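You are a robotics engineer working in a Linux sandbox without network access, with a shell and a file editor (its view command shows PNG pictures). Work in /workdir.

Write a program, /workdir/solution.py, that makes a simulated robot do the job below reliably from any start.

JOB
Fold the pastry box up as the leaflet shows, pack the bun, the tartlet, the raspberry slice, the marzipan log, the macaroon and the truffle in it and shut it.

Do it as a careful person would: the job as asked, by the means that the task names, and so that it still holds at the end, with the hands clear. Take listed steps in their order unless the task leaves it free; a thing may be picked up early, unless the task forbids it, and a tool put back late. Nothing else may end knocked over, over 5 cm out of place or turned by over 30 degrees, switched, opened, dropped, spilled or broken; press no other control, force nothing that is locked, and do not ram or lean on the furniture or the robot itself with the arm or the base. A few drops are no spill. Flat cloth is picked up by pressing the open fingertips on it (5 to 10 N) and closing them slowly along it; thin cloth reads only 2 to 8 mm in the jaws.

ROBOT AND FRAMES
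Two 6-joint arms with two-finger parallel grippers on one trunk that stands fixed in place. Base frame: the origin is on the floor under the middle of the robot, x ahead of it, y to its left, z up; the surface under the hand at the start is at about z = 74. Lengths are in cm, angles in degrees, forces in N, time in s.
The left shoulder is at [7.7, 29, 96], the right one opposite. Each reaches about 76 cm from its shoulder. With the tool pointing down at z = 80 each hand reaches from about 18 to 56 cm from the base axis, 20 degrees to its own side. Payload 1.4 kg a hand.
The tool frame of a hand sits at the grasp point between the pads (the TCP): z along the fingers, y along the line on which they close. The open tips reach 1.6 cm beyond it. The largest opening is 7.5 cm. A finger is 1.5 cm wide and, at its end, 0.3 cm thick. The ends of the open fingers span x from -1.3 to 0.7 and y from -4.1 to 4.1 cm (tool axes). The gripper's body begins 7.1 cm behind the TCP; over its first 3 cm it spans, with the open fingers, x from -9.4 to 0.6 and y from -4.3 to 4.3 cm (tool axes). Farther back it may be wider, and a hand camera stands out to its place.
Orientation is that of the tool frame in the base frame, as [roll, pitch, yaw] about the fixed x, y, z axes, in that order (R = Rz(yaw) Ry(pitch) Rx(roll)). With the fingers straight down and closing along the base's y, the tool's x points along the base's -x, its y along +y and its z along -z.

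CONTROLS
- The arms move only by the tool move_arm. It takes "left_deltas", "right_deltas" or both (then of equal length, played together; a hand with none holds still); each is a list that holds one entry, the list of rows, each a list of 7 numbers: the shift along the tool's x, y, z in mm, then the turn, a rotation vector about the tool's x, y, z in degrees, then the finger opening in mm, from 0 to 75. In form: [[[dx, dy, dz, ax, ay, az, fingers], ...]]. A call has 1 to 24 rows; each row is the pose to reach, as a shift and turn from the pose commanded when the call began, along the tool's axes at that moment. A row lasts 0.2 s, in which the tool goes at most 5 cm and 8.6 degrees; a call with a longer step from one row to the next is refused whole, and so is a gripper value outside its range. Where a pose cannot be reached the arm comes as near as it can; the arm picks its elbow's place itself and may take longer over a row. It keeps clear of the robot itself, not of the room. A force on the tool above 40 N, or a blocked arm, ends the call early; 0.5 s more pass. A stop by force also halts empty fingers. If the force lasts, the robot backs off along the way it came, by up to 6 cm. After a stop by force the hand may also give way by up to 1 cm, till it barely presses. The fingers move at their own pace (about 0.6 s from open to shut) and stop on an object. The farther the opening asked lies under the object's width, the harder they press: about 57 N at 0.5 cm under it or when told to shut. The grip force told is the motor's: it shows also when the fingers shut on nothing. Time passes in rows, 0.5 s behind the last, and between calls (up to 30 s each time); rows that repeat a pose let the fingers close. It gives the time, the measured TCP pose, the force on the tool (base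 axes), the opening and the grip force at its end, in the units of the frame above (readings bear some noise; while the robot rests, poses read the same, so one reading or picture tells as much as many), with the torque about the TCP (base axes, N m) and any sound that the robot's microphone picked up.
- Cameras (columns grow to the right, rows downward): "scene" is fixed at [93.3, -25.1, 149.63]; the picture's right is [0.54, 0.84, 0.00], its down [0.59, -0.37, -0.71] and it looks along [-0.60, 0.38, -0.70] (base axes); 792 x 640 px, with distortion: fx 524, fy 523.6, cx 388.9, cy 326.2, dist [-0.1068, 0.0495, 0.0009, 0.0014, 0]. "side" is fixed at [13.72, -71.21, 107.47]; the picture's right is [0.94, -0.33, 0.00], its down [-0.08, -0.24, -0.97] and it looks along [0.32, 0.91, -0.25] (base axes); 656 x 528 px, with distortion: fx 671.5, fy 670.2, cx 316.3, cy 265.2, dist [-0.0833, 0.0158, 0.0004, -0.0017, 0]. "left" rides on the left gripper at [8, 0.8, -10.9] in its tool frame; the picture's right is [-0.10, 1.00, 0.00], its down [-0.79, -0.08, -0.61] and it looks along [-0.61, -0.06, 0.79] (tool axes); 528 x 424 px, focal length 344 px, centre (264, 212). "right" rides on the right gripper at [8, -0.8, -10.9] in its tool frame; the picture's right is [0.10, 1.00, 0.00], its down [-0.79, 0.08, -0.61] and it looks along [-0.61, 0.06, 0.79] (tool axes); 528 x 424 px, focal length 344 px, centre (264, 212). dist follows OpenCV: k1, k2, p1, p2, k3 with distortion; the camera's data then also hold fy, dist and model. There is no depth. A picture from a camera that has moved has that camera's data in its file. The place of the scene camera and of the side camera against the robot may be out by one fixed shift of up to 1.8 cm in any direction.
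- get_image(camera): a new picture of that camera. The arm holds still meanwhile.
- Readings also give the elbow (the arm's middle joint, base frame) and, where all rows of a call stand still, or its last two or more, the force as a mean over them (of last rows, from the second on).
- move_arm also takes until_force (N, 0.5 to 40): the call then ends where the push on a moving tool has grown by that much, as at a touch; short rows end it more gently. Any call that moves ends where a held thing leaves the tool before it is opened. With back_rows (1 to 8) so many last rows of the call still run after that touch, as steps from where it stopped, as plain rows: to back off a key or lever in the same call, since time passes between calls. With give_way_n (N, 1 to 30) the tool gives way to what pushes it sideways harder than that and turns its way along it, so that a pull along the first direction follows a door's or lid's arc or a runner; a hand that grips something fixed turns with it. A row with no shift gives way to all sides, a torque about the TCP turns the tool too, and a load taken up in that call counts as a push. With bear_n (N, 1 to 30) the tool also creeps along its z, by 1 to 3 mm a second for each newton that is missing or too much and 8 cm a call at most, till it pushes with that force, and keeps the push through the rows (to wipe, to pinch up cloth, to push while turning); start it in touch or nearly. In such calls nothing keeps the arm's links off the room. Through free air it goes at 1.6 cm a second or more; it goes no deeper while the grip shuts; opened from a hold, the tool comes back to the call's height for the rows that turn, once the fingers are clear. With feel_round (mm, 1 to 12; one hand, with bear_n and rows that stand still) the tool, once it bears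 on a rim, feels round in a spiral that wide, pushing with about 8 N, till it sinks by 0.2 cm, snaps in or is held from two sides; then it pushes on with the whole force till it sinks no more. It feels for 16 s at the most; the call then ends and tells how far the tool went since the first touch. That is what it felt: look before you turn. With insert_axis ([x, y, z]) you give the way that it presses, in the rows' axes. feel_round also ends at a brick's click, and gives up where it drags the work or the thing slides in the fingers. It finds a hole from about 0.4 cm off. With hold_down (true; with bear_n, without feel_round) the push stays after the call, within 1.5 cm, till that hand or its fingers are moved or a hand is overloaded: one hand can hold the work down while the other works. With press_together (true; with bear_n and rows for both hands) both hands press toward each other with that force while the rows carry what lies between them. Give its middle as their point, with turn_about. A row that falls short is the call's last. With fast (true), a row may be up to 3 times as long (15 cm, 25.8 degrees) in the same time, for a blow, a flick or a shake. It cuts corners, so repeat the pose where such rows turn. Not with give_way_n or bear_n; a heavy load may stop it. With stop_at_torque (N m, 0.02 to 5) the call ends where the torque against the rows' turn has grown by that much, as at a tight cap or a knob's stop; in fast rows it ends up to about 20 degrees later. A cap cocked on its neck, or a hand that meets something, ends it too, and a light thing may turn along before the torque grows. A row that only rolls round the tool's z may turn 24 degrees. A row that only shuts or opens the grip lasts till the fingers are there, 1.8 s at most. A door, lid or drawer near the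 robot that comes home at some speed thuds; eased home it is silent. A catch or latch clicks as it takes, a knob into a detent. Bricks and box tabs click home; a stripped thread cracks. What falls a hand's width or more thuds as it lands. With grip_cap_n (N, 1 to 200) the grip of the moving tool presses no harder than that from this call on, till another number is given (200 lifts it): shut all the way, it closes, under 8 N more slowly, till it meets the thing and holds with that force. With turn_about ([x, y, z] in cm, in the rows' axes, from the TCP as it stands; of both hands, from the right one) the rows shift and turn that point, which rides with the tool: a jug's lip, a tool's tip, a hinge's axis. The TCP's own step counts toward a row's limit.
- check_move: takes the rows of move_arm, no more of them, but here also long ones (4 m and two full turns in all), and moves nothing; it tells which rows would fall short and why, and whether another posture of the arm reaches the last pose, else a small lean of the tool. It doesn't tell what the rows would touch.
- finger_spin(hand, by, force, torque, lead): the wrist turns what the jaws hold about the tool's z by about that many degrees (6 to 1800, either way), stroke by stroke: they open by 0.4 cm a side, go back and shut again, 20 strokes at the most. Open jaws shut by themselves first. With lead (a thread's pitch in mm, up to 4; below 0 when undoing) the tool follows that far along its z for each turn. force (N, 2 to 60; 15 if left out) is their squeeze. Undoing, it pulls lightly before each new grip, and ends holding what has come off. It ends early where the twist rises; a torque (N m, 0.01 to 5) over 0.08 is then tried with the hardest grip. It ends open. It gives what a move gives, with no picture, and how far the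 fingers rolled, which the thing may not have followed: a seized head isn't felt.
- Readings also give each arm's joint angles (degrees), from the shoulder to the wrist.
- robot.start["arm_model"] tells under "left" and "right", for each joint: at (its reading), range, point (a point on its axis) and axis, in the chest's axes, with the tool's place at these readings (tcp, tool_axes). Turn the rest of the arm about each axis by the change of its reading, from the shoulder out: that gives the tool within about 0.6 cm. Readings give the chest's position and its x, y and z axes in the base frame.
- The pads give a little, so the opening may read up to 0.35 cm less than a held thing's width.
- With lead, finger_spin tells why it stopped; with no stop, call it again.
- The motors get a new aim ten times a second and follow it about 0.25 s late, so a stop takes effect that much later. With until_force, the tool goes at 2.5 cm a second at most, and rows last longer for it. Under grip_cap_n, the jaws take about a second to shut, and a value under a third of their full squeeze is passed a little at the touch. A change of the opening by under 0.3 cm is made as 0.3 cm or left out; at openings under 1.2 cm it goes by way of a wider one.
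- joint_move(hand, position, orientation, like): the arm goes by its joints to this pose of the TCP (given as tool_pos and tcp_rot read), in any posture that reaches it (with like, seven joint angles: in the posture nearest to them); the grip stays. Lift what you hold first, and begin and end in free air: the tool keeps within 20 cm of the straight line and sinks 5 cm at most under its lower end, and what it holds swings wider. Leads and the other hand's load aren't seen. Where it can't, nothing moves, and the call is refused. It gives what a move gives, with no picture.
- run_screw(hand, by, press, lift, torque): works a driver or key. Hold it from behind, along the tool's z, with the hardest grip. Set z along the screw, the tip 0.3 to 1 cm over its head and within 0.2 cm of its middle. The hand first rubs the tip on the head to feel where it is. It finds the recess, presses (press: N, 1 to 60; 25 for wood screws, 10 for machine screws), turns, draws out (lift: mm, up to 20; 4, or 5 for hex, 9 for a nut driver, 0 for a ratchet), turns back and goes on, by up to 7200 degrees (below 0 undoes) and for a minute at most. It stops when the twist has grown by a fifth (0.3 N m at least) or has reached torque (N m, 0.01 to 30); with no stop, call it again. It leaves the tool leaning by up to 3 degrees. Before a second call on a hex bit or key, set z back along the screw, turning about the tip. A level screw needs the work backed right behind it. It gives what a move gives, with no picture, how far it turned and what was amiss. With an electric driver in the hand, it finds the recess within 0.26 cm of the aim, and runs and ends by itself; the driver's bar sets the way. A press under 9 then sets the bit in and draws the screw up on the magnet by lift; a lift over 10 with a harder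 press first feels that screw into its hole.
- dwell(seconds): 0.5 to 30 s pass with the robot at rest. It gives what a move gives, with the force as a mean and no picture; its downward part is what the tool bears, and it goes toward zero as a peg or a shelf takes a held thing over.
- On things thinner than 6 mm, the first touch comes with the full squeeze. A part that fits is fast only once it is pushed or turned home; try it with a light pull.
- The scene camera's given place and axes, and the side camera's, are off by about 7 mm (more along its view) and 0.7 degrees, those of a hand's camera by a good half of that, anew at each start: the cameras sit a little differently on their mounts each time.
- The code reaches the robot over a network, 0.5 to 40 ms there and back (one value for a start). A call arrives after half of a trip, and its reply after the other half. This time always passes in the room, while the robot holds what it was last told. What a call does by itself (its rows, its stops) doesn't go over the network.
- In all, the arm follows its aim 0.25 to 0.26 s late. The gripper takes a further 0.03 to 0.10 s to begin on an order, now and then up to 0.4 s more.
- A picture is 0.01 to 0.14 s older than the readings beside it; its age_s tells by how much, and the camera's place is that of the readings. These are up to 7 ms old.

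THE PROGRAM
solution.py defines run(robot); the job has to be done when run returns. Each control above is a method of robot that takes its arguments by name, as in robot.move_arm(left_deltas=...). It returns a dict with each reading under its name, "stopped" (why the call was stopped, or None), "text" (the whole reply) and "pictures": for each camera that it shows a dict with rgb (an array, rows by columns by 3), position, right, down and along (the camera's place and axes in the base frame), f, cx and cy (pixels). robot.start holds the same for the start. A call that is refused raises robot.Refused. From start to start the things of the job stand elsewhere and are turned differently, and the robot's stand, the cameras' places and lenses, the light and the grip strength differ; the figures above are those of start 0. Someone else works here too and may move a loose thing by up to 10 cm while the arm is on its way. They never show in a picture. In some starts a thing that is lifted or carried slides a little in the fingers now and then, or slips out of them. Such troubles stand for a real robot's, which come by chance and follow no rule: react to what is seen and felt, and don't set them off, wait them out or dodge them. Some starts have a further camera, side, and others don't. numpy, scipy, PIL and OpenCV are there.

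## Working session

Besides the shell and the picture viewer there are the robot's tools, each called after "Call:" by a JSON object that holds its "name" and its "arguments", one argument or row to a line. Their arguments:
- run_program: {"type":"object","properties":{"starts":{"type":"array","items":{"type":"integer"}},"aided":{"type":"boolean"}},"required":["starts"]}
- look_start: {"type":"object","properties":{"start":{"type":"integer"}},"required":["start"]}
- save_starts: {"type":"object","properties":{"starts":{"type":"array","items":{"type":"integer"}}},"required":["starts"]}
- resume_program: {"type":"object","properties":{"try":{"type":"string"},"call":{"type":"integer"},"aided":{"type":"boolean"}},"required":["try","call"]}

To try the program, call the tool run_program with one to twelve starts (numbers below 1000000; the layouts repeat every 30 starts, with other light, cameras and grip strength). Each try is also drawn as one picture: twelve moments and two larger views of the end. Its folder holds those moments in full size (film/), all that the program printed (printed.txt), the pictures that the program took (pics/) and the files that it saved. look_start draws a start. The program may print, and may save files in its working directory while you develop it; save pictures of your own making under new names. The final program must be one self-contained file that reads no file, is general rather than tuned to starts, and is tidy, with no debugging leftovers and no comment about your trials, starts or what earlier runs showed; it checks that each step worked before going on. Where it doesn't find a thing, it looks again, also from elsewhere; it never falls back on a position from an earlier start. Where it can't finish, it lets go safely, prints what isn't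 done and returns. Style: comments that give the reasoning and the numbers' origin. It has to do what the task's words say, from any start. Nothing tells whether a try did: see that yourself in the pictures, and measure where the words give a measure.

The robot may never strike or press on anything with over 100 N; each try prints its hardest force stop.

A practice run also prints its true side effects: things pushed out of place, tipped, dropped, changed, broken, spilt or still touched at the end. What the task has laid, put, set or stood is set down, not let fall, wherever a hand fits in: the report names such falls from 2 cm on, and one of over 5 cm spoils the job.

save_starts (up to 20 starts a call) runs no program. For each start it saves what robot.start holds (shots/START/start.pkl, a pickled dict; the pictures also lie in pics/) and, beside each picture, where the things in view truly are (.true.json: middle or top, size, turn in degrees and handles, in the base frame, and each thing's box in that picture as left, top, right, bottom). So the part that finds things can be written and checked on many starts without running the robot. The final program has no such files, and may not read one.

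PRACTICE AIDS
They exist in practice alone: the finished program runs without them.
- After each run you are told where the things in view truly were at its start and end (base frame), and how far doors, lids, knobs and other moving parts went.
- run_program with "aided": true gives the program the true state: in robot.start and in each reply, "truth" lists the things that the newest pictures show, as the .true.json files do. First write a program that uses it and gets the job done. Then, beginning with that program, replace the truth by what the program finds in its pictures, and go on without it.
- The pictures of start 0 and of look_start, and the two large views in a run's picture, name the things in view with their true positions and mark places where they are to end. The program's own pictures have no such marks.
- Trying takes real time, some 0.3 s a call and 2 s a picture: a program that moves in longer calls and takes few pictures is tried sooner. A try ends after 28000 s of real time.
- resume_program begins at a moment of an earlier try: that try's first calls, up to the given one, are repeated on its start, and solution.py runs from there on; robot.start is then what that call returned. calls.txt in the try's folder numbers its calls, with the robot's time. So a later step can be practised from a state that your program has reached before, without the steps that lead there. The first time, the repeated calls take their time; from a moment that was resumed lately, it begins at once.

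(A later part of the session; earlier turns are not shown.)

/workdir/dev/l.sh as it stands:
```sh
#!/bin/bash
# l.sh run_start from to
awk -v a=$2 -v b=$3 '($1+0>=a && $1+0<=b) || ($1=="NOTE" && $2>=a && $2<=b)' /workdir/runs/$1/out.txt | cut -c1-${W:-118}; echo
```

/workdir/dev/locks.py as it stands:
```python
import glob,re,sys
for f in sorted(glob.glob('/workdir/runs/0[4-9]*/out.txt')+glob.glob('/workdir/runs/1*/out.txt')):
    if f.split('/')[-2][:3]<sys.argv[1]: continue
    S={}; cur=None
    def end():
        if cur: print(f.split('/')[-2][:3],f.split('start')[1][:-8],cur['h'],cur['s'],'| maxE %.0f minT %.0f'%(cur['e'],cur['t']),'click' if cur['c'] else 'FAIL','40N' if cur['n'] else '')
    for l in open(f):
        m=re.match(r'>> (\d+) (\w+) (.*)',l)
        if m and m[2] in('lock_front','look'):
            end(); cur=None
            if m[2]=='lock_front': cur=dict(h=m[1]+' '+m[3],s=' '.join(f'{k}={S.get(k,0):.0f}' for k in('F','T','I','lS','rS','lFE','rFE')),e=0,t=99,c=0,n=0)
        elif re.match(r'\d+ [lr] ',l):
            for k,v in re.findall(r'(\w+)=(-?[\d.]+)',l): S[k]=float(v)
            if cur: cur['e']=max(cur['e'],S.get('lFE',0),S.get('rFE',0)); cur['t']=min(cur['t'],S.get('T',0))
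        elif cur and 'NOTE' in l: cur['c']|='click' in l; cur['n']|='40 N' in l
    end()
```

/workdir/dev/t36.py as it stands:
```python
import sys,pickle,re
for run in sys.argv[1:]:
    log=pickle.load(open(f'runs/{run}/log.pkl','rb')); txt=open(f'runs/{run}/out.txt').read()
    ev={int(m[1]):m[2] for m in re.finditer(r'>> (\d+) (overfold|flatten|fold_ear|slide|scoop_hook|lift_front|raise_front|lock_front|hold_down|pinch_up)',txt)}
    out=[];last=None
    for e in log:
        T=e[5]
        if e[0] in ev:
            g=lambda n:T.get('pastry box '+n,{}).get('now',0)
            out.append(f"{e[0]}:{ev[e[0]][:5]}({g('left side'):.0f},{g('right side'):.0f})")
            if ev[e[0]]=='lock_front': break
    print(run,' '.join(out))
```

```bash
cd /workdir && bash dev/l.sh 079_start41 299 313; python dev/sum.py 079 | cut -c1-900; n=$(grep -m1 -o ">> [0-9]* lock_front" runs/079_start41/out.txt | cut -d' ' -f2); bash dev/l.sh 079_start41 $((n+4)) $((n+19))
```

```text
299 l -1.9,-15.7,-0.12 z0,2 o7.49 g0 f-2,2,8
300 l -1.8,-15.8,-0.41 z0,2 o6.92 g1 f-0,-1,24
301 l -1.8,-15.3,-0.44 z0,2 o6.37 g5 f1,-1,22
302 l -1.8,-15.1,0.17 z0,-8 o6.11 g7 f2,-3,22 T=8 I=7
303 l -1.8,-15.1,0.16 z0,-8 o6.11 g6 f2,-4,22
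304 l -1.9,-14.9,0.51 z1,-17 o5.85 g11 f1,-3,23 T=13 I=12
305 l -1.9,-14.9,0.52 z1,-17 o5.85 g11 f2,-3,22
306 l -2.0,-14.6,0.90 z1,-25 o5.77 g6 f2,-2,22 T=20 I=15
307 l -2.0,-14.6,0.89 z1,-25 o5.77 g6 f1,-3,23
308 l -2.0,-14.7,1.13 z1,-34 o5.36 g0 f1,-3,23 T=27 I=14 rFE=77
309 l -2.0,-14.7,1.13 z1,-34 o5.36 g1 f1,-2,23
310 l -1.9,-14.4,1.45 z1,-43 o5.20 g0 f-0,-1,22 T=9 I=-1
311 l -1.9,-14.4,1.43 z1,-43 o5.20 g0 f0,-0,24
312 l -1.9,-15.0,2.31 z1,-45 o5.33 g0 f-1,1,0
313 l -2.2,-16.7,7.02 z-0,0 o7.49 g0 f-8,6,-1

#### 079_start41 293:pinch →T=6; 318:pinch →T=20; 349:scoop !the box seems to have been moved! →T=20; 365:scoop →T=49; 381:overfold →T=64; 
 [hook 396] 396:slide(37,22,0) →; 414:lift →F=25,T=58,I=4; 434:raise →F=41,T=64/59,I=-0; 455:lock click →F=91,T=72/80,I=99; 
 [front 488] END 488 None
459 r 0.3,-11.3,7.28 z30,39 o7.46 g0 f-1,1,0
460 r 0.2,-9.7,4.28 z30,39 o7.46 g0 f-3,-5,4
461 r 0.3,-6.3,6.88 z31,48 o7.49 g1 f2,-7,2 F=93 T=56 rFE=106 lFE=106 @38.0,22.2,1.2 t0
462 r 0.3,-6.4,6.53 z31,48 o6.73 g1 f-0,-9,4 rFE=107 lFE=106
463 r 0.2,-5.8,5.01 z30,28 o5.49 g0 f-1,-12,7 T=65.1 I=9 rFE=115 lS=81 lFE=115
464 r 0.2,-5.7,5.02 z30,20 o4.99 g4 f-3,-15,11 T=67.5 I=13 rFE=116 lS=83 lFE=116
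465 r 0.4,-5.9,5.36 z31,35 o6.14 g2 f1,-7,5 F=92 T=65 I=2 rFE=105 lFE=105
466 r 0.3,-5.8,4.76 z30,27 o5.56 g0 f-4,-15,7 T=65.7 I=14 rFE=104 lS=84 lFE=104
467 r 0.2,-5.9,4.25 z30,16 o4.76 g3 f-4,-16,10 F=91 T=68.4 I=28 lS=87
468 r -0.2,-6.2,1.92 z29,4 o3.85 g3 f5,3,7 T=98.3 I=39 rFE=91 lS=90 lFE=91
   NOTE 469 stopped in row 5 (right hand): the held thing left the tool; the commanded pose is now the measured one
469 r -0.3,-6.8,0.83 z29,1 o3.20 g2 f3,4,0 F=90 T=97.4 I=53 rFE=90 lFE=90
470 l -2.2,2.3,-0.29 z0,-26 o0.00 g41 f4,2,20
470 r -0.6,-6.6,0.63 z28,1 o3.20 g2 f5,3,5
471 r -0.6,-6.9,0.54 z28,1 o2.63 g10 f2,0,9 I=61
472 r -0.3,-8.0,0.94 z29,0 o0.86 g37 f2,3,-3 T=71.8 I=108.4 lS=88
473 r -0.3,-8.0,0.94 z29,0 o0.86 g36 f1,1,-3
474 r -0.3,-8.0,0.81 z29,0 o0.86 g37 f-3,-6,2 T=72.7 I=107.6
```

```bash
cd /workdir && bash dev/l.sh 077_start41 176 182; bash dev/l.sh 077_start41 205 209; python dev/t36.py 079_start41; grep -h "^4[2-5][0-9] r.*S=" runs/079_start41/out.txt | cut -c1-120; n=$(grep -m1 -o ">> [0-9]* flatten" runs/073_start41/out.txt | cut -d' ' -f2); bash dev/l.sh 073_start41 $((n+6)) $((n+10))
```

```text
176 l 7.5,-0.1,-0.07 z3,-1 o6.47 g0 f-3,1,16
177 l 5.8,-0.3,0.60 z30,-1 o2.73 g4 f2,-0,12 rS=137 rFE=-4 rBE=-4
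178 l 6.1,-0.3,0.62 z31,-1 o1.48 g5 f4,-0,11 rS=139 rFE=-6 rBE=-6
179 l 6.1,-0.3,0.62 z31,-1 o1.48 g4 f4,0,12 rS=140 rFE=-8 rBE=-8
180 l 9.3,0.1,7.23 z10,1 o6.81 g0 f0,-0,-2 rS=83 rFE=-1 rBE=-1 @35.3,22.1,-0.8 t0
181 l 9.2,10.3,17.05 z-3,-13 o0.00 g40 f-3,-1,-1

205 l -6.9,0.3,0.57 z-33,1 o2.18 g4 f-4,0,14 lS=138 lFE=-6 lBE=-6
206 l -7.1,0.2,0.67 z-34,1 o1.48 g5 f-4,-1,14 lS=139 lFE=-7 lBE=-7
207 l -7.1,0.2,0.66 z-34,1 o1.48 g5 f-4,-0,15
208 l -10.7,0.2,7.44 z-10,0 o6.79 g0 f0,1,-3 lS=83 lFE=-1 lBE=-1 @36.7,22.4,1.2 t0
209 l -17.0,-5.6,16.93 z12,7 o0.00 g42 f0,-0,-1

079_start41 318:pinch(84,84) 343:hold_(83,84) 349:scoop(83,84) 359:hold_(83,84) 365:scoop(83,84) 381:overf(83,84) 396:slide(83,84) 409:hold_(81,84) 414:lift_(81,84) 429:hold_(81,80) 434:raise(81,80) 450:hold_(80,79) 455:lock_(80,79)
423 r -13.7,-67.4,21.65 z-0,-0 o0.00 g41 f2,-1,1 rS=80
441 r 0.4,-5.9,6.06 z30,34 o7.49 g0 f-3,-8,-3 F=79 rFE=87 lS=80 lFE=87 lBE=89
444 r -13.9,-67.4,21.60 z0,-0 o0.00 g41 f2,0,-3 rS=79 rFE=82
456 l -8.6,22.5,0.03 z-4,0 o6.68 g0 f-4,-1,17
457 l -6.8,22.4,0.64 z-30,-0 o3.07 g0 f-3,-1,15 rW=1 lW=118
458 l -6.5,22.3,0.39 z-31,0 o1.95 g1 f-4,-0,16 lW=142
459 l -6.5,22.3,0.39 z-31,0 o1.92 g0 f-4,-0,15
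460 l -10.5,21.9,7.06 z-10,-1 o5.80 g0 f-1,-0,-1 lW=84 @40.3,21.8,-7.8 t0
```

```bash
cd /workdir && python dev/locks.py 064 | grep -v "^077" | cut -c1-110
```

```text
065 22 390 (-1, 30) F=44 T=56 I=4 lS=76 rS=74 lFE=76 rFE=76 | maxE 120 minT 49 FAIL 
065 22 420 (-1, 30) F=54 T=61 I=18 lS=81 rS=78 lFE=81 rFE=79 | maxE 113 minT 44 click 
066 13 395 (-1, 30) F=42 T=56 I=6 lS=75 rS=78 lFE=76 rFE=76 | maxE 117 minT 48 FAIL 
066 13 426 (-1, 30) F=53 T=53 I=53 lS=81 rS=81 lFE=81 rFE=81 | maxE 81 minT 53 FAIL 
066 13 466 (-1, 30) F=53 T=56 I=56 lS=84 rS=84 lFE=83 rFE=84 | maxE 100 minT -1 FAIL 
066 13 502 (-1, 30) F=53 T=20 I=63 lS=80 rS=81 lFE=80 rFE=80 | maxE 111 minT 15 FAIL 
066 13 542 (-1, 30) F=53 T=28 I=68 lS=80 rS=81 lFE=80 rFE=81 | maxE 106 minT -2 FAIL 
066 13 577 (-1, 30) F=53 T=19 I=68 lS=80 rS=81 lFE=80 rFE=80 | maxE 106 minT 15 FAIL 
066 13 614 (-1, 30) F=53 T=26 I=70 lS=80 rS=81 lFE=80 rFE=80 | maxE 105 minT 16 FAIL 
066 14 373 (-1, 30) F=45 T=54 I=6 lS=76 rS=77 lFE=76 rFE=76 | maxE 116 minT 49 click 
066 22 409 (-1, 30) F=44 T=56 I=3 lS=76 rS=76 lFE=76 rFE=76 | maxE 118 minT 39 FAIL 
066 26 553 (-1, 30) F=49 T=50 I=3 lS=79 rS=75 lFE=78 rFE=76 | maxE 116 minT 50 FAIL 
066 3 340 (-1, 30) F=51 T=52 I=5 lS=77 rS=79 lFE=76 rFE=78 | maxE 78 minT 52 FAIL 
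066 3 392 (-1, 30) F=49 T=60 I=3 lS=76 rS=82 lFE=75 rFE=80 | maxE 118 minT 52 FAIL 
073 41 366 (-1, 30) F=44 T=57 I=4 lS=75 rS=76 lFE=76 rFE=76 | maxE 117 minT 50 click 
073 43 530 (-1, 30) F=43 T=50 I=7 lS=75 rS=76 lFE=76 rFE=76 | maxE 114 minT 47 click 
073 48 418 (-1, 30) F=50 T=51 I=6 lS=76 rS=76 lFE=76 rFE=76 | maxE 117 minT 49 click 
073 54 344 (-1, 30) F=45 T=54 I=4 lS=75 rS=77 lFE=75 rFE=77 | maxE 77 minT 54 FAIL 
073 54 421 (-1, 30) F=44 T=56 I=3 lS=74 rS=77 lFE=75 rFE=77 | maxE 120 minT 25 FAIL 40N
073 56 418 (-1, 30) F=45 T=54 I=6 lS=75 rS=77 lFE=76 rFE=76 | maxE 133 minT 48 FAIL 
073 56 448 (-1, 30) F=50 T=59 I=8 lS=79 rS=82 lFE=78 rFE=81 | maxE 81 minT 59 FAIL 
073 56 586 (-1, 22) F=48 T=47 I=-1 lS=79 rS=78 lFE=78 rFE=78 | maxE 118 minT 47 click 
073 58 396 (-1, 30) F=49 T=52 I=5 lS=75 rS=76 lFE=76 rFE=76 | maxE 118 minT 49 click 
073 59 398 (-1, 30) F=46 T=54 I=5 lS=76 rS=77 lFE=76 rFE=76 | maxE 116 minT 50 click 
079 41 455 (-1, 30) F=44 T=59 I=0 lS=80 rS=79 lFE=82 rFE=82 | maxE 116 minT 56 click 
```

```bash
cd /workdir; ls; wc src/*.py; ls runs | tail -20
```

```text
cals
dev
looks
out.txt
pics
runs
shots
solution.py
src
start0
    74    264   2045 src/00_head.py
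   268   1916  14831 src/10_arm.py
   146    857   6638 src/20_model.py
   262   2131  15293 src/30_vision.py
    66    501   3554 src/40_calibrate.py
    66    581   4321 src/45_ground.py
    80    601   4447 src/50_plan.py
   475   3703  25201 src/55_fold.py
   166   1408   9943 src/60_pastry.py
   120    941   6651 src/65_pack.py
   466   2653  23857 src/70_job.py
    26    138   1266 src/80_run.py
  2215  15694 118047 total
072_start14
073_start34
073_start41
073_start43
073_start48
073_start54
073_start56
073_start58
073_start59
076_start34
076_start40
076_start41
076_start43
076_start44
076_start48
076_start54
076_start56
077_start41
078_start41
079_start41
```

```bash
cd /workdir; cat src/55_fold.py
```

```text
# ----------------------------------------------------------------------------------------- folding

# All poses from here on are in the box's frame.  A crease that is held for some seconds keeps about
# 0.62 of its angle beyond the first 6 degrees, so each fold goes far past its aim.
FREE_GRIP = 200                  # the cap that lifts the cap
FLIPS = (1, -1)                  # the two ways round in which a hand can close across a line
SKEWS = (0, 12, 22, 30)          # leaning about the closing line adds to the reach


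def rest_after(angle):
    return 0.62 * (angle - 6)


def sink(press):
    """How far below the surface the tips read under a press: the pads and the links give."""
    return 0.2 + 0.022 * press


class Hinge(namedtuple("Hinge", "point out flip skew", defaults=(0,))):
    """Poses about a crease.  The flat flap lies along `out` from `point`; the hand closes across the
    crease, with its outer finger on the flap's side."""

    def step(self, u, z, roll, opening, anchor=0.0, press=0.0, share=None):
        """The hand rolled so that its outer finger rises.  The point that lies u outward of the crease
        and z above it is the inner tip (anchor -1), the outer one (1) or between; `share` says the same
        of where the hand presses down."""
        out = np.array(self.out, float)
        R = turn(np.cross(out, UP), roll) @ pointing_down(self.flip * out)
        half = self.flip * R[:, 1] * opening / 2
        tip = self.point + u * out + z * UP - anchor * half - 0.65 * sin(self.skew) * R[:, 2]
        at = tip + (anchor if share is None else share) * half * (1 + 0.4 / max(opening, 2))
        return Step(tip, R @ turn(Y, -self.skew), opening, -press * UP, at)

    def gripping(self, angle, opening, depth=1.3, press=0.0):
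        """The hand lined up with the flap at this angle, its tips `depth` from the crease."""
        return self.step(depth * cos(angle), depth * sin(angle), angle - 90, opening, press=press)._replace(at=np.array(self.point))


def hovering(step):
    return step._replace(tip=np.r_[step.tip[:2], max(step.tip[2], 7.5 + abs(step.R[2, 1]) * step.opening / 2)], force=None)


# Flaps that lie on the table: where the hand works on the crease, the way out, and the flap's length.
FLAPS = {
    "left side": ((-9.15, 0, 0), (-1, 0, 0), 4.8), "right side": ((9.15, 0, 0), (1, 0, 0), 4.8),
    "left lid wing": ((-8.67, 22, 0), (-1, 0, 0), 3.96), "right lid wing": ((8.67, 22, 0), (1, 0, 0), 3.96),
    "lid flap": ((0, 28.3, 0), (0, 1, 0), 3.97), "wall top": ((0, -12.96, 0), (0, -1, 0), 5.37),
}


def hinges(name):
    """At the wall top the fingers' plates have to pass between the ears, so they are set in the middle."""
    point, out, _ = FLAPS[name]
    return [Hinge(tuple(point + (2.3 * flip * X if name == "wall top" else 0 * X)), out, flip) for flip in FLIPS]


def pinch_step(hinge, inside, roll, opening, press=22, share=-1.0, inward=5):
    """The inner tip presses on the card, `inside` the crease.  Its friction and the arm's inward push
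    bear the squeeze."""
    step = hinge.step(-inside, HALF_CARD - sink(press) + 0.3 * sin(max(roll, 0)), roll, opening, -1, press, share)
    return step._replace(force=step.force - inward * np.array(hinge.out))


def pinch_poses(hinge, length):
    landing = pinch_step(hinge, 6.8 - length, 0, 7.5)
    return [hovering(landing), landing, pinch_step(hinge, 1.5, 26, length + 1.5)]


def pinch_up(job, hinge, length, angle, top=28, slack=0.7, squeeze=11):
    """Lifts a flap off the table.  The inner tip holds the blank down inside the crease, the outer one
    squeezes on the flap's edge, and the hand rolls about the inner one.  The squeeze is too light to
    buckle the card."""
    arm, level = job.left, -2.3                           # the inner tip stands on card, the outer on the table
    reach, shut = length * cos(angle), length - slack
    inside = min(6.8 - reach, 2.4)
    wide, snug = inside + reach + 0.7, inside + reach + 0.1
    job.approach(arm, hinge.step(-inside, max(1.2, length * sin(angle) + 0.6), level, wide, -1))
    # The fingers close under a light press only: under the full one they judder and jam.
    job.act(arm, [hinge.step(-inside, 0, level, wide, -1), pinch_step(hinge, inside, -3, wide, 7, -0.3, 0)], 0.2)
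    job.act(arm, [pinch_step(hinge, inside, -3, snug, 7, -0.3, 0)] * 2 + [pinch_step(hinge, inside, -3, snug, share=-0.7, inward=0)], 0.25)
    job.act(arm, [pinch_step(hinge, inside, -3, snug, share=-0.7, inward=squeeze - 6)._replace(opening=shut)] * 4,
            0.3, grip_cap_n=squeeze)
    for roll in np.linspace(0, top, top // 9 + 1)[1:]:
        inside = max(arm.opening - length + 0.1, 0)
        steps = [pinch_step(hinge, inside, roll, arm.opening, press, inward=press + squeeze - 28) for press in range(22, 15, -1)]
        steps = [step for step in steps if job.fits(arm, step, 2) and arm.strain(job.box.step(step)) < 0.9]
        if not steps:
            break
        job.act(arm, [steps[0]._replace(opening=shut)], 0.15, grip_cap_n=squeeze)
        job.wait(5 if roll == top else 1.5)
    # The press goes first: opening under it would wedge the inner tip into the table.
    job.act(arm, [hinge.step(-inside, 0.1, roll, arm.opening, -1)._replace(opening=shut)], 0.4)
    job.act(arm, [hinge.step(-inside, 0.8, roll, min(arm.opening + 1.5, 7.5), -1), hinge.step(-inside, 2.5, 10, 7.5, -1), hinge.step(-inside, 7, 0, 7.5, -1)],
            grip_cap_n=FREE_GRIP)


def overfold_poses(hinge, length, top):
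    return [hinge.step(length + 1.5, 2, -12, 5, 1), hinge.gripping(78, 0), hinge.gripping(top, 0, press=6), hinge.gripping(90, 4, 8)]


def overfold(job, hinge, length, angle, top, least=1.2):
    """Takes a raised flap by its faces, the tips `least` from the crease, and folds it to `top`.
    Pressing down at the crease keeps the rest of the box from tipping up."""
    arm = job.left
    lean = next((a for a in np.arange(np.clip(70 - angle, 0, 25), 0, -2) if job.fits(arm, hinge.step(length + 1, 3, -a, 5, 1))), 0)
    # The outer tip goes as far under the flap as it can without touching the table, where it would jam.
    u, z = length * cos(angle), length * sin(angle)
    overlap = min(z / cos(lean) - 0.25, length - least)
    u, z = u - overlap * sin(lean), z - overlap * cos(lean) - 0.2
    opening = min(overlap * np.tan(np.radians(abs(90 - lean - angle))) + 2.6, 7)
    outside = lambda gap, back: hinge.step(u + gap + back * sin(lean), z + back * cos(lean), -lean, opening, 1)
    job.approach(arm, outside(0.9, overlap + 1))
    job.act(arm, [outside(0.9, 0.3), outside(0, 0)], 0.3)
    # The shutting fingers draw the flap into line with them, and the blank slides to suit.
    job.box.place[:2] += (job.box.R @ hinge.out)[:2] * (u - z * np.tan(np.radians(lean)) - opening / 2 / cos(lean))
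    depth = length - overlap
    job.act(arm, [hinge.gripping(90 - lean, 0, (z + opening / 2 * sin(lean)) / cos(lean))] * 2 + [hinge.gripping(90 - lean, 0, depth)] * 3)
    if arm.opening < 0.08:                                # card reads 0.2
        raise Trouble("the fingers missed a flap")
    hold = 8
    if overlap < 2:
        top, hold = min(top, 105), 3                      # too little in hand for the full fold
    top = next((a for a in range(top, 70, -1) if job.fits(arm, hinge.gripping(a, 0, depth), 1)), 70)
    job.act(arm, [hinge.gripping(a, 0, depth, press=6) for a in np.linspace(90 - lean, top, 6)], 0.5)
    job.wait(hold)
    loose = max(rest_after(top) + 10, 90 - lean)
    job.act(arm, [hinge.gripping(a, 0, depth, press=3) for a in np.linspace(top, loose, 4)]
            + [hinge.gripping(loose, 4, depth)] * 2 + [hinge.gripping(loose, 4, length + 1.5), hinge.gripping(90, 4, 8)])


def flatten_step(hinge, length, angle, z, press=0.0, wider=0.0):
    """The hand astride a flap, the inner tip standing a flap's length inside the crease and the outer
    pad on the flap's back."""
    inside, roll = length + 0.1, np.clip(angle - 80, 3, 28)
    if angle > 90 + roll:
        opening = (HALF_CARD * (1 + cos(angle)) + inside * sin(angle)) / sin(angle - roll)
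    else:
        opening = inside * cos(roll) + length * cos(angle - roll) + HALF_CARD
    return hinge.step(-inside - press * roll / 860, z, roll, min(opening + wider, 7.5), -1, press)


def flatten_poses(hinge, length):
    return [flatten_step(hinge, length, 75, 7, 0, 1.2), flatten_step(hinge, length, 160, 0, 16)]


def flatten(job, hinge, length, angle, top=160):
    """Squeezes a standing flap down further than a hand that holds it could lean.  It gets within about
    8 degrees of `top`."""
    at, low = lambda *a: flatten_step(hinge, length, *a), HALF_CARD - sink(16) + 0.1
    job.approach(job.left, at(angle, 6, 0, 1.2))
    job.act(job.left, [at(angle, 1, 0, 1.2), at(angle, 0.2, 0, 1.2), at(angle, low, 16, 1.2), at(angle, low, 16, 0.6)], 0.3)
    job.act(job.left, [at(a, low, 16) for a in np.repeat(np.linspace(angle, top, 12), 2)], 0.3)
    job.wait(8)
    job.act(job.left, [at(top, 0.2)] * 2 + [at(a, 0.5) for a in np.linspace(top, 90, 5)] + [at(90, 1, 0, 1), at(90, 7, 0, 1)], 0.5)


def holding(flip, skew, y, roll, press):
    """Shut fingertips that press the box on the table, or hover 2 cm over that spot.  The fingers'
    plates are set in the middle of the box, where they pass between the ears."""
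    return Hinge((flip * (2.3 - 0.1 * skew), y, 0), (0, -1, 0), flip, skew).step(0, HALF_CARD - sink(press) if press else 2, roll, 0, 0, press)


def hold_need(arm, *spot):
    return Need(arm, {(flip, skew, *spot): [hovering(holding(flip, skew, *spot, 0)), holding(flip, skew, *spot, 17)]
                      for skew in SKEWS for flip in FLIPS})


def hold_down(job, arm, way):
    job.approach(arm, holding(*way, 0))
    press = next((press for press in range(17, 8, -1) if arm.strain(job.box.step(holding(*way, press))) < 0.8), 8)
    job.act(arm, [holding(*way, 4), holding(*way, press)], 0.25)


def let_go(job, arm, way):
    job.act(arm, [holding(*way, 0), hovering(holding(*way, 0))], 0.4)


# The ears: the corner that each turns about, and how far it is folded.  The front ones are to lean
# on the front wall, and the back ones must not overhang the back wall's crease.
EARS = {"right back ear": (1, 1, 153), "left back ear": (-1, 1, 153), "left front ear": (-1, -1, 140), "right front ear": (1, -1, 140)}


def ear_step(name, flip, angle, opening, z=2.6):
    """The grip is far enough out for the fingers' plates to pass over the side wall."""
    sx, sy, _ = EARS[name]
    along = turn(UP, angle * sx * sy) @ (sy * Y)
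    return Step(np.array([9.15 * sx, 7.82 * sy, z]) + along * (3.4 if flip > 0 else 4.8), pointing_down(flip * np.cross(UP, along)), opening)


def ear_need(arm, name):
    return Need(arm, {flip: [ear_step(name, flip, 0, 3, 7.5)] + [ear_step(name, flip, a, 0) for a in np.linspace(0, EARS[name][2] - 6, 6)]
                      for flip in FLIPS})


def fold_ear(job, name, flip):
    arm, angle, at = job.left, job.box.angles[name], lambda *a: ear_step(name, flip, *a)
    job.approach(arm, at(angle, 3.4, 6.5))
    job.act(arm, [at(angle, 3.4)] + [at(angle, 0)] * 4, 0.5)
    if arm.opening < 0.08:
        raise Trouble(f"the fingers missed the {name}")
    top = next((a for a in range(EARS[name][2], 90, -2) if job.fits(arm, at(a, 0), 1)), 90)
    job.act(arm, [at(a, 0) for a in np.linspace(angle, top, 22)])
    job.wait(8)
    rest = job.box.angles[name] = rest_after(top)
    job.act(arm, [at(a, 0) for a in np.linspace(top, rest, 8)] + [at(rest, 2.5)] * 3 + [at(rest, 2.5, 8)])


# ---------------------------------------------------------------------------------- the front wall

# The wall top and the inner wall, creased beforehand, stand up from the front wall like a hook.  The
# left hand holds the base down.  The right one raises the wall against the ears with its outer
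# finger, and closes the other over the hook to push it down inside, till its tabs click into the base.

def forward(angle):
    """The direction of a front panel that is folded this far from flat."""
    return np.array([0, -cos(angle), sin(angle)])


def hook_step(way, front, angle, opening, depth=2.6, force=0.0):
    step = Hinge(-8.15 * Y + 4.81 * forward(front), (0, -1, 0), *way).gripping(angle, opening, depth)
    return step._replace(force=force * forward(front + 90), at=step.tip)


def scoop_step(way, y, z, lean, opening, inward=0.0, down=0.0):
    """The outer tip at (y, z)."""
    return Hinge((0, 0, 0), (0, -1, 0), *way).step(-y, z, -lean, opening, 1, 0, 0)._replace(force=inward * Y - down * UP)


def under_flap(crease, length, lean, opening, angle, push=0.0):
    """The outer tip 1.3 cm past a front panel's edge, whichever of the two touches first."""
    _, y, z = crease * Y + length * forward(angle) + HALF_CARD * forward(angle - 90) - 1.3 * forward(max(angle, 90 - lean))
    return y, max(z, 0.3), lean, opening, push * sin(angle), -push * cos(angle)


def under_hook(*args):
    return under_flap(-12.96, 5.37, 48, 2, *args)


def under_wall(*args):
    return under_flap(-8.15, 4.81, 40, 7.5, *args)


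def scoop_need(arm):
    poses = lambda way: [scoop_step(way, -21, 6, 48, 2), scoop_step(way, -20.5, 0.2, 48, 2), scoop_step(way, *under_hook(98))]
    return Need(arm, {(flip, skew): poses((flip, skew)) for skew in SKEWS for flip in FLIPS})


def scoop_hook(job, way):
    """Slips a fingertip under the inner wall and pushes it up.  A push on its end bends the crease that
    is farther from there; a grip on its faces would bend the nearer one, which has to stay straight."""
    arm, y, at = job.right, -12.96 - 5.37 * cos(job.hook()), lambda *a: scoop_step(way, *a)
    job.approach(arm, at(y - 2.5, 2.5, 48, 2))
    # The tip feels for the table and then keeps just off it: pushed along it, it would jam.
    job.act(arm, [at(y - 1.2, 0.3, 48, 2), at(y - 1.2, -0.15, 48, 2, 0, 3)], 0.15)
    z = (arm.pose()[0] - job.box.step(at(y, 0, 48, 2)).tip)[2].clip(-0.4, 0.2)
    job.act(arm, [at(y - 1.1, z + 0.45, 48, 2), at(y + 0.9, z + 0.45, 48, 2, 2)], 0.15)
    job.act(arm, [at(*under_hook(a, 4)) for a in np.linspace(max(job.hook(), 20), 98, 9)], 0.12)
    job.wait(5)
    job.act(arm, [at(*under_hook(a)) for a in (80, 60, 45)] + [at(-19, 4, 48, 2), at(-19.5, 7, 48, 2)], 0.4)


def on_wall(front, push):
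    """The outer tip low on the wall, so that the inner one can come down far enough later."""
    _, y, z = -8.15 * Y + 2.2 * forward(front) + HALF_CARD * forward(front - 90)
    return y, z, np.interp(front, (50, 90), (46, 58)), 7.5, push * sin(front), -push * cos(front) / 2


def tucking(top, inner, inward, down):
    """The outer tip on the upright wall and the inner one 3.9 cm along the inner wall."""
    _, y, z = 0.68 * forward(90 + top) + 3.9 * forward(90 + top + inner) + HALF_CARD * forward(top + inner) + [0, 0.15, 4.81]
    rise = max(z - 2.2, 0)
    return -8.3, z - rise, np.degrees(np.arctan2(rise, y)), np.hypot(rise, y), inward, down


def front_need(arm):
    def poses(way):
        return [hook_step(way, 0, 62, 4, 7), hook_step(way, 0, 62, 0), hook_step(way, 58, 90, 0), scoop_step(way, -14.5, 0.8, 40, 7.5),
                scoop_step(way, *on_wall(90, 0)), scoop_step(way, -8.3, 1, 0, 2.4), scoop_step(way, -9, 7, 0, 4)]
    return Need(arm, {(flip, skew): poses((flip, skew)) for skew in SKEWS for flip in FLIPS})


def lift_front(job, way, top=58):
    """Draws the front wall up by its hook, till it rests high enough for a fingertip to go under it."""
    arm, front, hook = job.right, job.box.angles["front wall"], job.hook()
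    at = lambda *a, **k: hook_step(way, *a, **k)
    angle = min(front + hook, 90)
    job.approach(arm, at(front, angle, 4, 7))
    job.act(arm, [at(front, angle, 4)] + [at(front, angle, 0)] * 4)
    if arm.opening < 0.08:
        raise Trouble("the fingers missed the inner wall")
    job.act(arm, [at(a, min(a + hook, 90), 0, force=4) for a in np.linspace(front, top, 6)], 0.3)
    job.wait(5)
    rest = rest_after(top)
    job.act(arm, [at(rest, 90, 0)] + [at(rest, 90, 4)] * 2 + [at(rest, 85, 4, 7)])


def raise_front(job, way):
    """Pushes the front wall upright once.  It springs back to about 52 degrees."""
    arm, front, at = job.right, job.box.angles["front wall"], lambda *a: scoop_step(way, *a)
    y, z = under_wall(front, 0)[:2]
    job.approach(arm, at(y - 3, z + 4, 40, 7.5))
    job.act(arm, [at(y - 2.2, z + 1, 40, 7.5), at(y - 1.7, z - 0.2, 40, 7.5)], 0.4)
    job.act(arm, [at(y, z - 0.1, 40, 7.5)], 0.2)
    job.act(arm, [at(*under_wall(a, 5)) for a in np.linspace(front, 90, 5)[1:]], 0.12)
    job.wait(4)
    job.act(arm, [at(*under_wall(a, 0)) for a in (80, 65, 50)] + [at(-13.5, 3.5, 40, 7.5), at(-14, 6, 40, 7.5)], 0.4)


def tuck_front(job, way):
    """Pushes the wall upright and the inner wall down inside it.  The hand ends astride both."""
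    arm, front, hook, at = job.right, job.box.angles["front wall"], job.hook(), lambda *a: scoop_step(way, *a)
    y, z = on_wall(front, 0)[:2]
    job.approach(arm, at(y - 4, z + 3, 46, 7.5))
    job.act(arm, [at(y - 2, z, 46, 7.5)], 0.4)
    job.act(arm, [at(*on_wall(a, 8)) for a in np.linspace(front, 90, 3)], 0.2)
    # The hook drags the ears inward as it comes over them; easing off once lets them spring back.  It
    # pushes back with 1 N for every 5.5 degrees that it is bent from where it rests.
    stages = [(50, 0, 8), (90, 0, 8), (90, 15, 8), (75, 0, 8), (90, 0, 8), (90, 20, 8), (90, 40, 6), (90, 55, 4), (90, 67, 3)]
    path = [on_wall(90, 8)] + [tucking(top, inner, inward, np.clip((top + inner - max(hook, 58)) / 5.5, 0, 11))
                               for top, inner, inward in stages if hook < 80 or top + inner > hook - 5]
    for a, b in zip(path, path[1:]):
        job.act(arm, [at(*stage) for stage in np.linspace(a, b, 6)[1:]], 0.3)


def lock_front(job, way):
    arm, at = job.right, lambda *a: scoop_step(way, *a)
    squeezing = lambda z, down: at(-8.3, z, 0, 1, 0, down)._replace(opening=0)
    astride = [at(-9.3, 7, 0, 6), at(-9.3, 1.8, 0, 6)]
    if job.hook() < 145:
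        tuck_front(job, way)
    else:
        job.approach(arm, astride[0])
        job.act(arm, astride, 0.3)
    job.heard = ""
    for again in (True, False):
        # The full squeeze brings the tabs over their slots, and a light one, sliding down, draws them in.
        job.act(arm, [at(-8.3, 1.8, 0, 2.3)] * 2 + [squeezing(1.8, 0)] * 6)
        if not 0.7 < arm.opening < 1.1:                   # the two walls with an ear between them read 0.85
            break
        job.act(arm, [squeezing(1.8, 0)] * 3, grip_cap_n=8)
        job.act(arm, [squeezing(1.2, 6)] + [squeezing(0.7, 12)] * 6 + [squeezing(1, 3)], 0.15, grip_cap_n=8)
        job.act(arm, [at(-9, 1.9, 0, 2.4)] * 3 + [at(-9, 7, 0, 2.4), at(-7.6, 7, 36, 0)], 0.4, grip_cap_n=FREE_GRIP)
        # The backs of the fingers press the rim's inner edge down, which takes the tabs home.
        job.act(arm, [at(-6.8, 5.5, 36, 0)] + [at(-6.8, 4.5, 36, 0, 0, 5)] * 8 + [at(-7.6, 7, 36, 0)], 0.2)
        if "click" in job.heard or not again:
            return
        job.act(arm, astride, 0.3)
    job.act(arm, [at(-9.5, 1.9, 0, 6)] * 3 + [at(-9.5, 6.5, 10, 6)], 0.4)


# ----------------------------------------------------------------------- the back wall and the lid

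def backward(angle):
    return np.array([0, cos(angle), sin(angle)])


def flap_step(flip, back, opening, depth=2.0):
    """A grip on the lid's flap, with the back wall and the lid raised as one by `back`."""
    return Hinge(8.15 * Y + 20.15 * backward(back), (0, 1, 0), flip).gripping(min(82 + back, 138), opening, depth)


def push_step(skew, angle, along, slope, gap=0.0):
    """Shut fingertips, pointing down at `slope`, `along` cm up the outside of the lid, which stands at
    `angle` to the table.  The back wall takes 0.82 of that angle until it is upright.  While the lid is
    flatter than the fingers' backs (20 degrees), its end rests on them."""
    off = HALF_CARD + 0.3 + gap + (15.35 - along) * np.tan(np.radians(max(slope + 20 - angle, 0)))
    z = unit(skew * X - backward(slope))
    x = unit(-X + z * z[0])
    return Step(8.15 * Y + 4.8 * backward(min(0.82 * angle, 90)) + along * backward(angle) + off * backward(angle - 90),
                np.column_stack([x, np.cross(z, x), z]), 0)


def behind_lid(skew, angle):
    """The first poses of a push: over the lid's end, under it, and by its outside."""
    _, y, z = 8.15 * Y + 4.8 * backward(0.82 * angle) + 15.35 * backward(angle)
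    near = push_step(skew, angle, 13, 40, 0.5)
    return [push_step(skew, angle, 13, 70)._replace(tip=np.array([0, y + 3.7, z + 7])),
            near._replace(tip=np.array([0, y + 2, max(near.tip[2], 4)])), near]


def raising_step(skew, angle):
    return push_step(skew, angle, np.interp(angle, (65, 90), (13, 12)), np.interp(angle, (40, 115), (40, 60)))


def shutting_step(skew, angle):
    return push_step(skew, angle, np.interp(angle, (55, 100), (12, 9)), np.interp(angle, (55, 160), (42, 60)))


def tucker_step(way, y, z):
    return Hinge((0, 0, 0), (0, -1, 0), *way).step(-y, z, -45, 0)


def lid_needs(job):
    """What the left hand needs to lift the lid by its flap and to push it, and the right one to hold the
    base and to guide the flap in."""
    pushes = lambda skew: behind_lid(skew, 18) + [raising_step(skew, 115)] + [shutting_step(skew, a) for a in (100, 160, 192)]
    return [Need(job.left, {flip: [flap_step(flip, 0, 4, 6)] + [flap_step(flip, back, 0) for back in (0, 30, 60)] for flip in FLIPS}),
            Need(job.left, {skew: pushes(skew) for skew in (0.5, 0.4, 0.6, 0.3, 0.7)}),
            hold_need(job.right, -2.5, -22),
            Need(job.right, {(flip, skew): [tucker_step((flip, skew), *p) for p in ((-10, 4), (-6.4, 6.9))] for skew in SKEWS for flip in FLIPS})]


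def lift_lid(job, flip):
    """Lifts the lid by its flap, till it rests high enough for the fingers to go under it."""
    arm, back, at = job.left, job.box.angles["back wall"], lambda *a: flap_step(flip, *a)
    job.approach(arm, at(back, 4, 6))
    job.act(arm, [at(back, 4)] + [at(back, 0)] * 4)
    if arm.opening < 0.08:
        raise Trouble("the fingers missed the lid's flap")
    top = next((a for a in range(65, 40, -1) if job.fits(arm, at(a, 0), 1)), 40)
    job.act(arm, [at(a, 0) for a in np.linspace(back, top, 12)], 0.5)
    job.wait(5)
    job.act(arm, [at(a, 0) for a in np.linspace(top, 37, 6)] + [at(37, 4)] * 2 + [at(37, 4, 7)])
    job.box.angles["back wall"] = 20


def get_behind_lid(job, skew):
    over, *under = behind_lid(skew, job.lid())
    job.approach(job.left, over)
    job.act(job.left, under, 0.5)


def leave_lid(job, skew, angle):
    over, under, _ = behind_lid(skew, angle)
    job.act(job.left, [under._replace(tip=under.tip + Y), over._replace(tip=over.tip + Y)], 0.5)


def raise_back(job, skew):
    start = job.lid()
    get_behind_lid(job, skew)
    job.box.angles.update({"back wall": 43, "lid": 8})
    job.act(job.left, [raising_step(skew, a) for a in np.linspace(start, 115, 14)], 0.3)
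    job.wait(6)
    job.act(job.left, [raising_step(skew, a) for a in np.linspace(115, 45, 8)], 0.5)
    leave_lid(job, skew, 45)


def on_flap(angle):
    """Where the fingertips meet the lid's flap, 3 cm from its crease, when it is folded this far and the
    lid stands 20 degrees open."""
    _, y, z = 8.05 * Y + 4.8 * UP + 15.35 * backward(160) + 3 * backward(160 + angle) + 0.4 * backward(70 + angle)
    return y, z


def shut_lid(job, skew, way):
    """The left hand pushes the lid over, which trails it by 5 degrees.  The right one stops the box from
    sliding, and then holds the flap in while its edge comes down past the front wall."""
    left, right = job.left, job.right
    pushing, tucker = lambda *angles: [shutting_step(skew, a) for a in angles], lambda *point: tucker_step(way, *point)
    job.approach(right, tucker(-10.5, 4.5))
    job.act(right, [tucker(-8.6, 3.8)], 0.15)
    start = job.lid()
    get_behind_lid(job, skew)
    job.box.angles.update({"back wall": 52, "lid": 52})   # where it springs back to if it isn't held
    job.act(left, pushing(*np.linspace(start, 156, 18)), 0.25)
    job.act(left, pushing(160, 164), 0.15)
    job.act(right, [tucker(-11.5, 5), tucker(-11.5, 9.5)], 0.3)
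    job.act(right, [tucker(*on_flap(a)) for a in range(35, 126, 15)], 0.15)
    job.act(left, pushing(*np.linspace(164, 175, 8)), 0.3,
            along=[job.box.step(tucker(*point)) for point in np.linspace(on_flap(125), (-6.3, 5.7), 8)])
    # A flap that stands on the wall holds the hand 1.2 cm up; pushing on would bend it out.
    if (left.pose()[0] - job.box.step(*pushing(175)).tip)[2] > 0.95:
        job.act(left, pushing(168, 156), 0.15)
        job.act(right, [tucker(-14, 6)])
        job.act(left, pushing(*np.linspace(156, 100, 10)), 0.3)
        return job.act(left, [push_step(skew, 100, 9, 50, 4), push_step(skew, 100, 21, 50, 4)], 0.4)
    job.act(left, pushing(179), 0.15)
    job.act(right, [tucker(-9.5, 6.5)], 0.15)
    job.act(left, pushing(185, 192), 0.15)
    job.wait(8)
    job.act(left, pushing(185, 178), 0.15)
    job.act(right, [tucker(-14, 9)])
    job.act(left, [push_step(skew, 178, 9, 60, 5)], 0.15)
```

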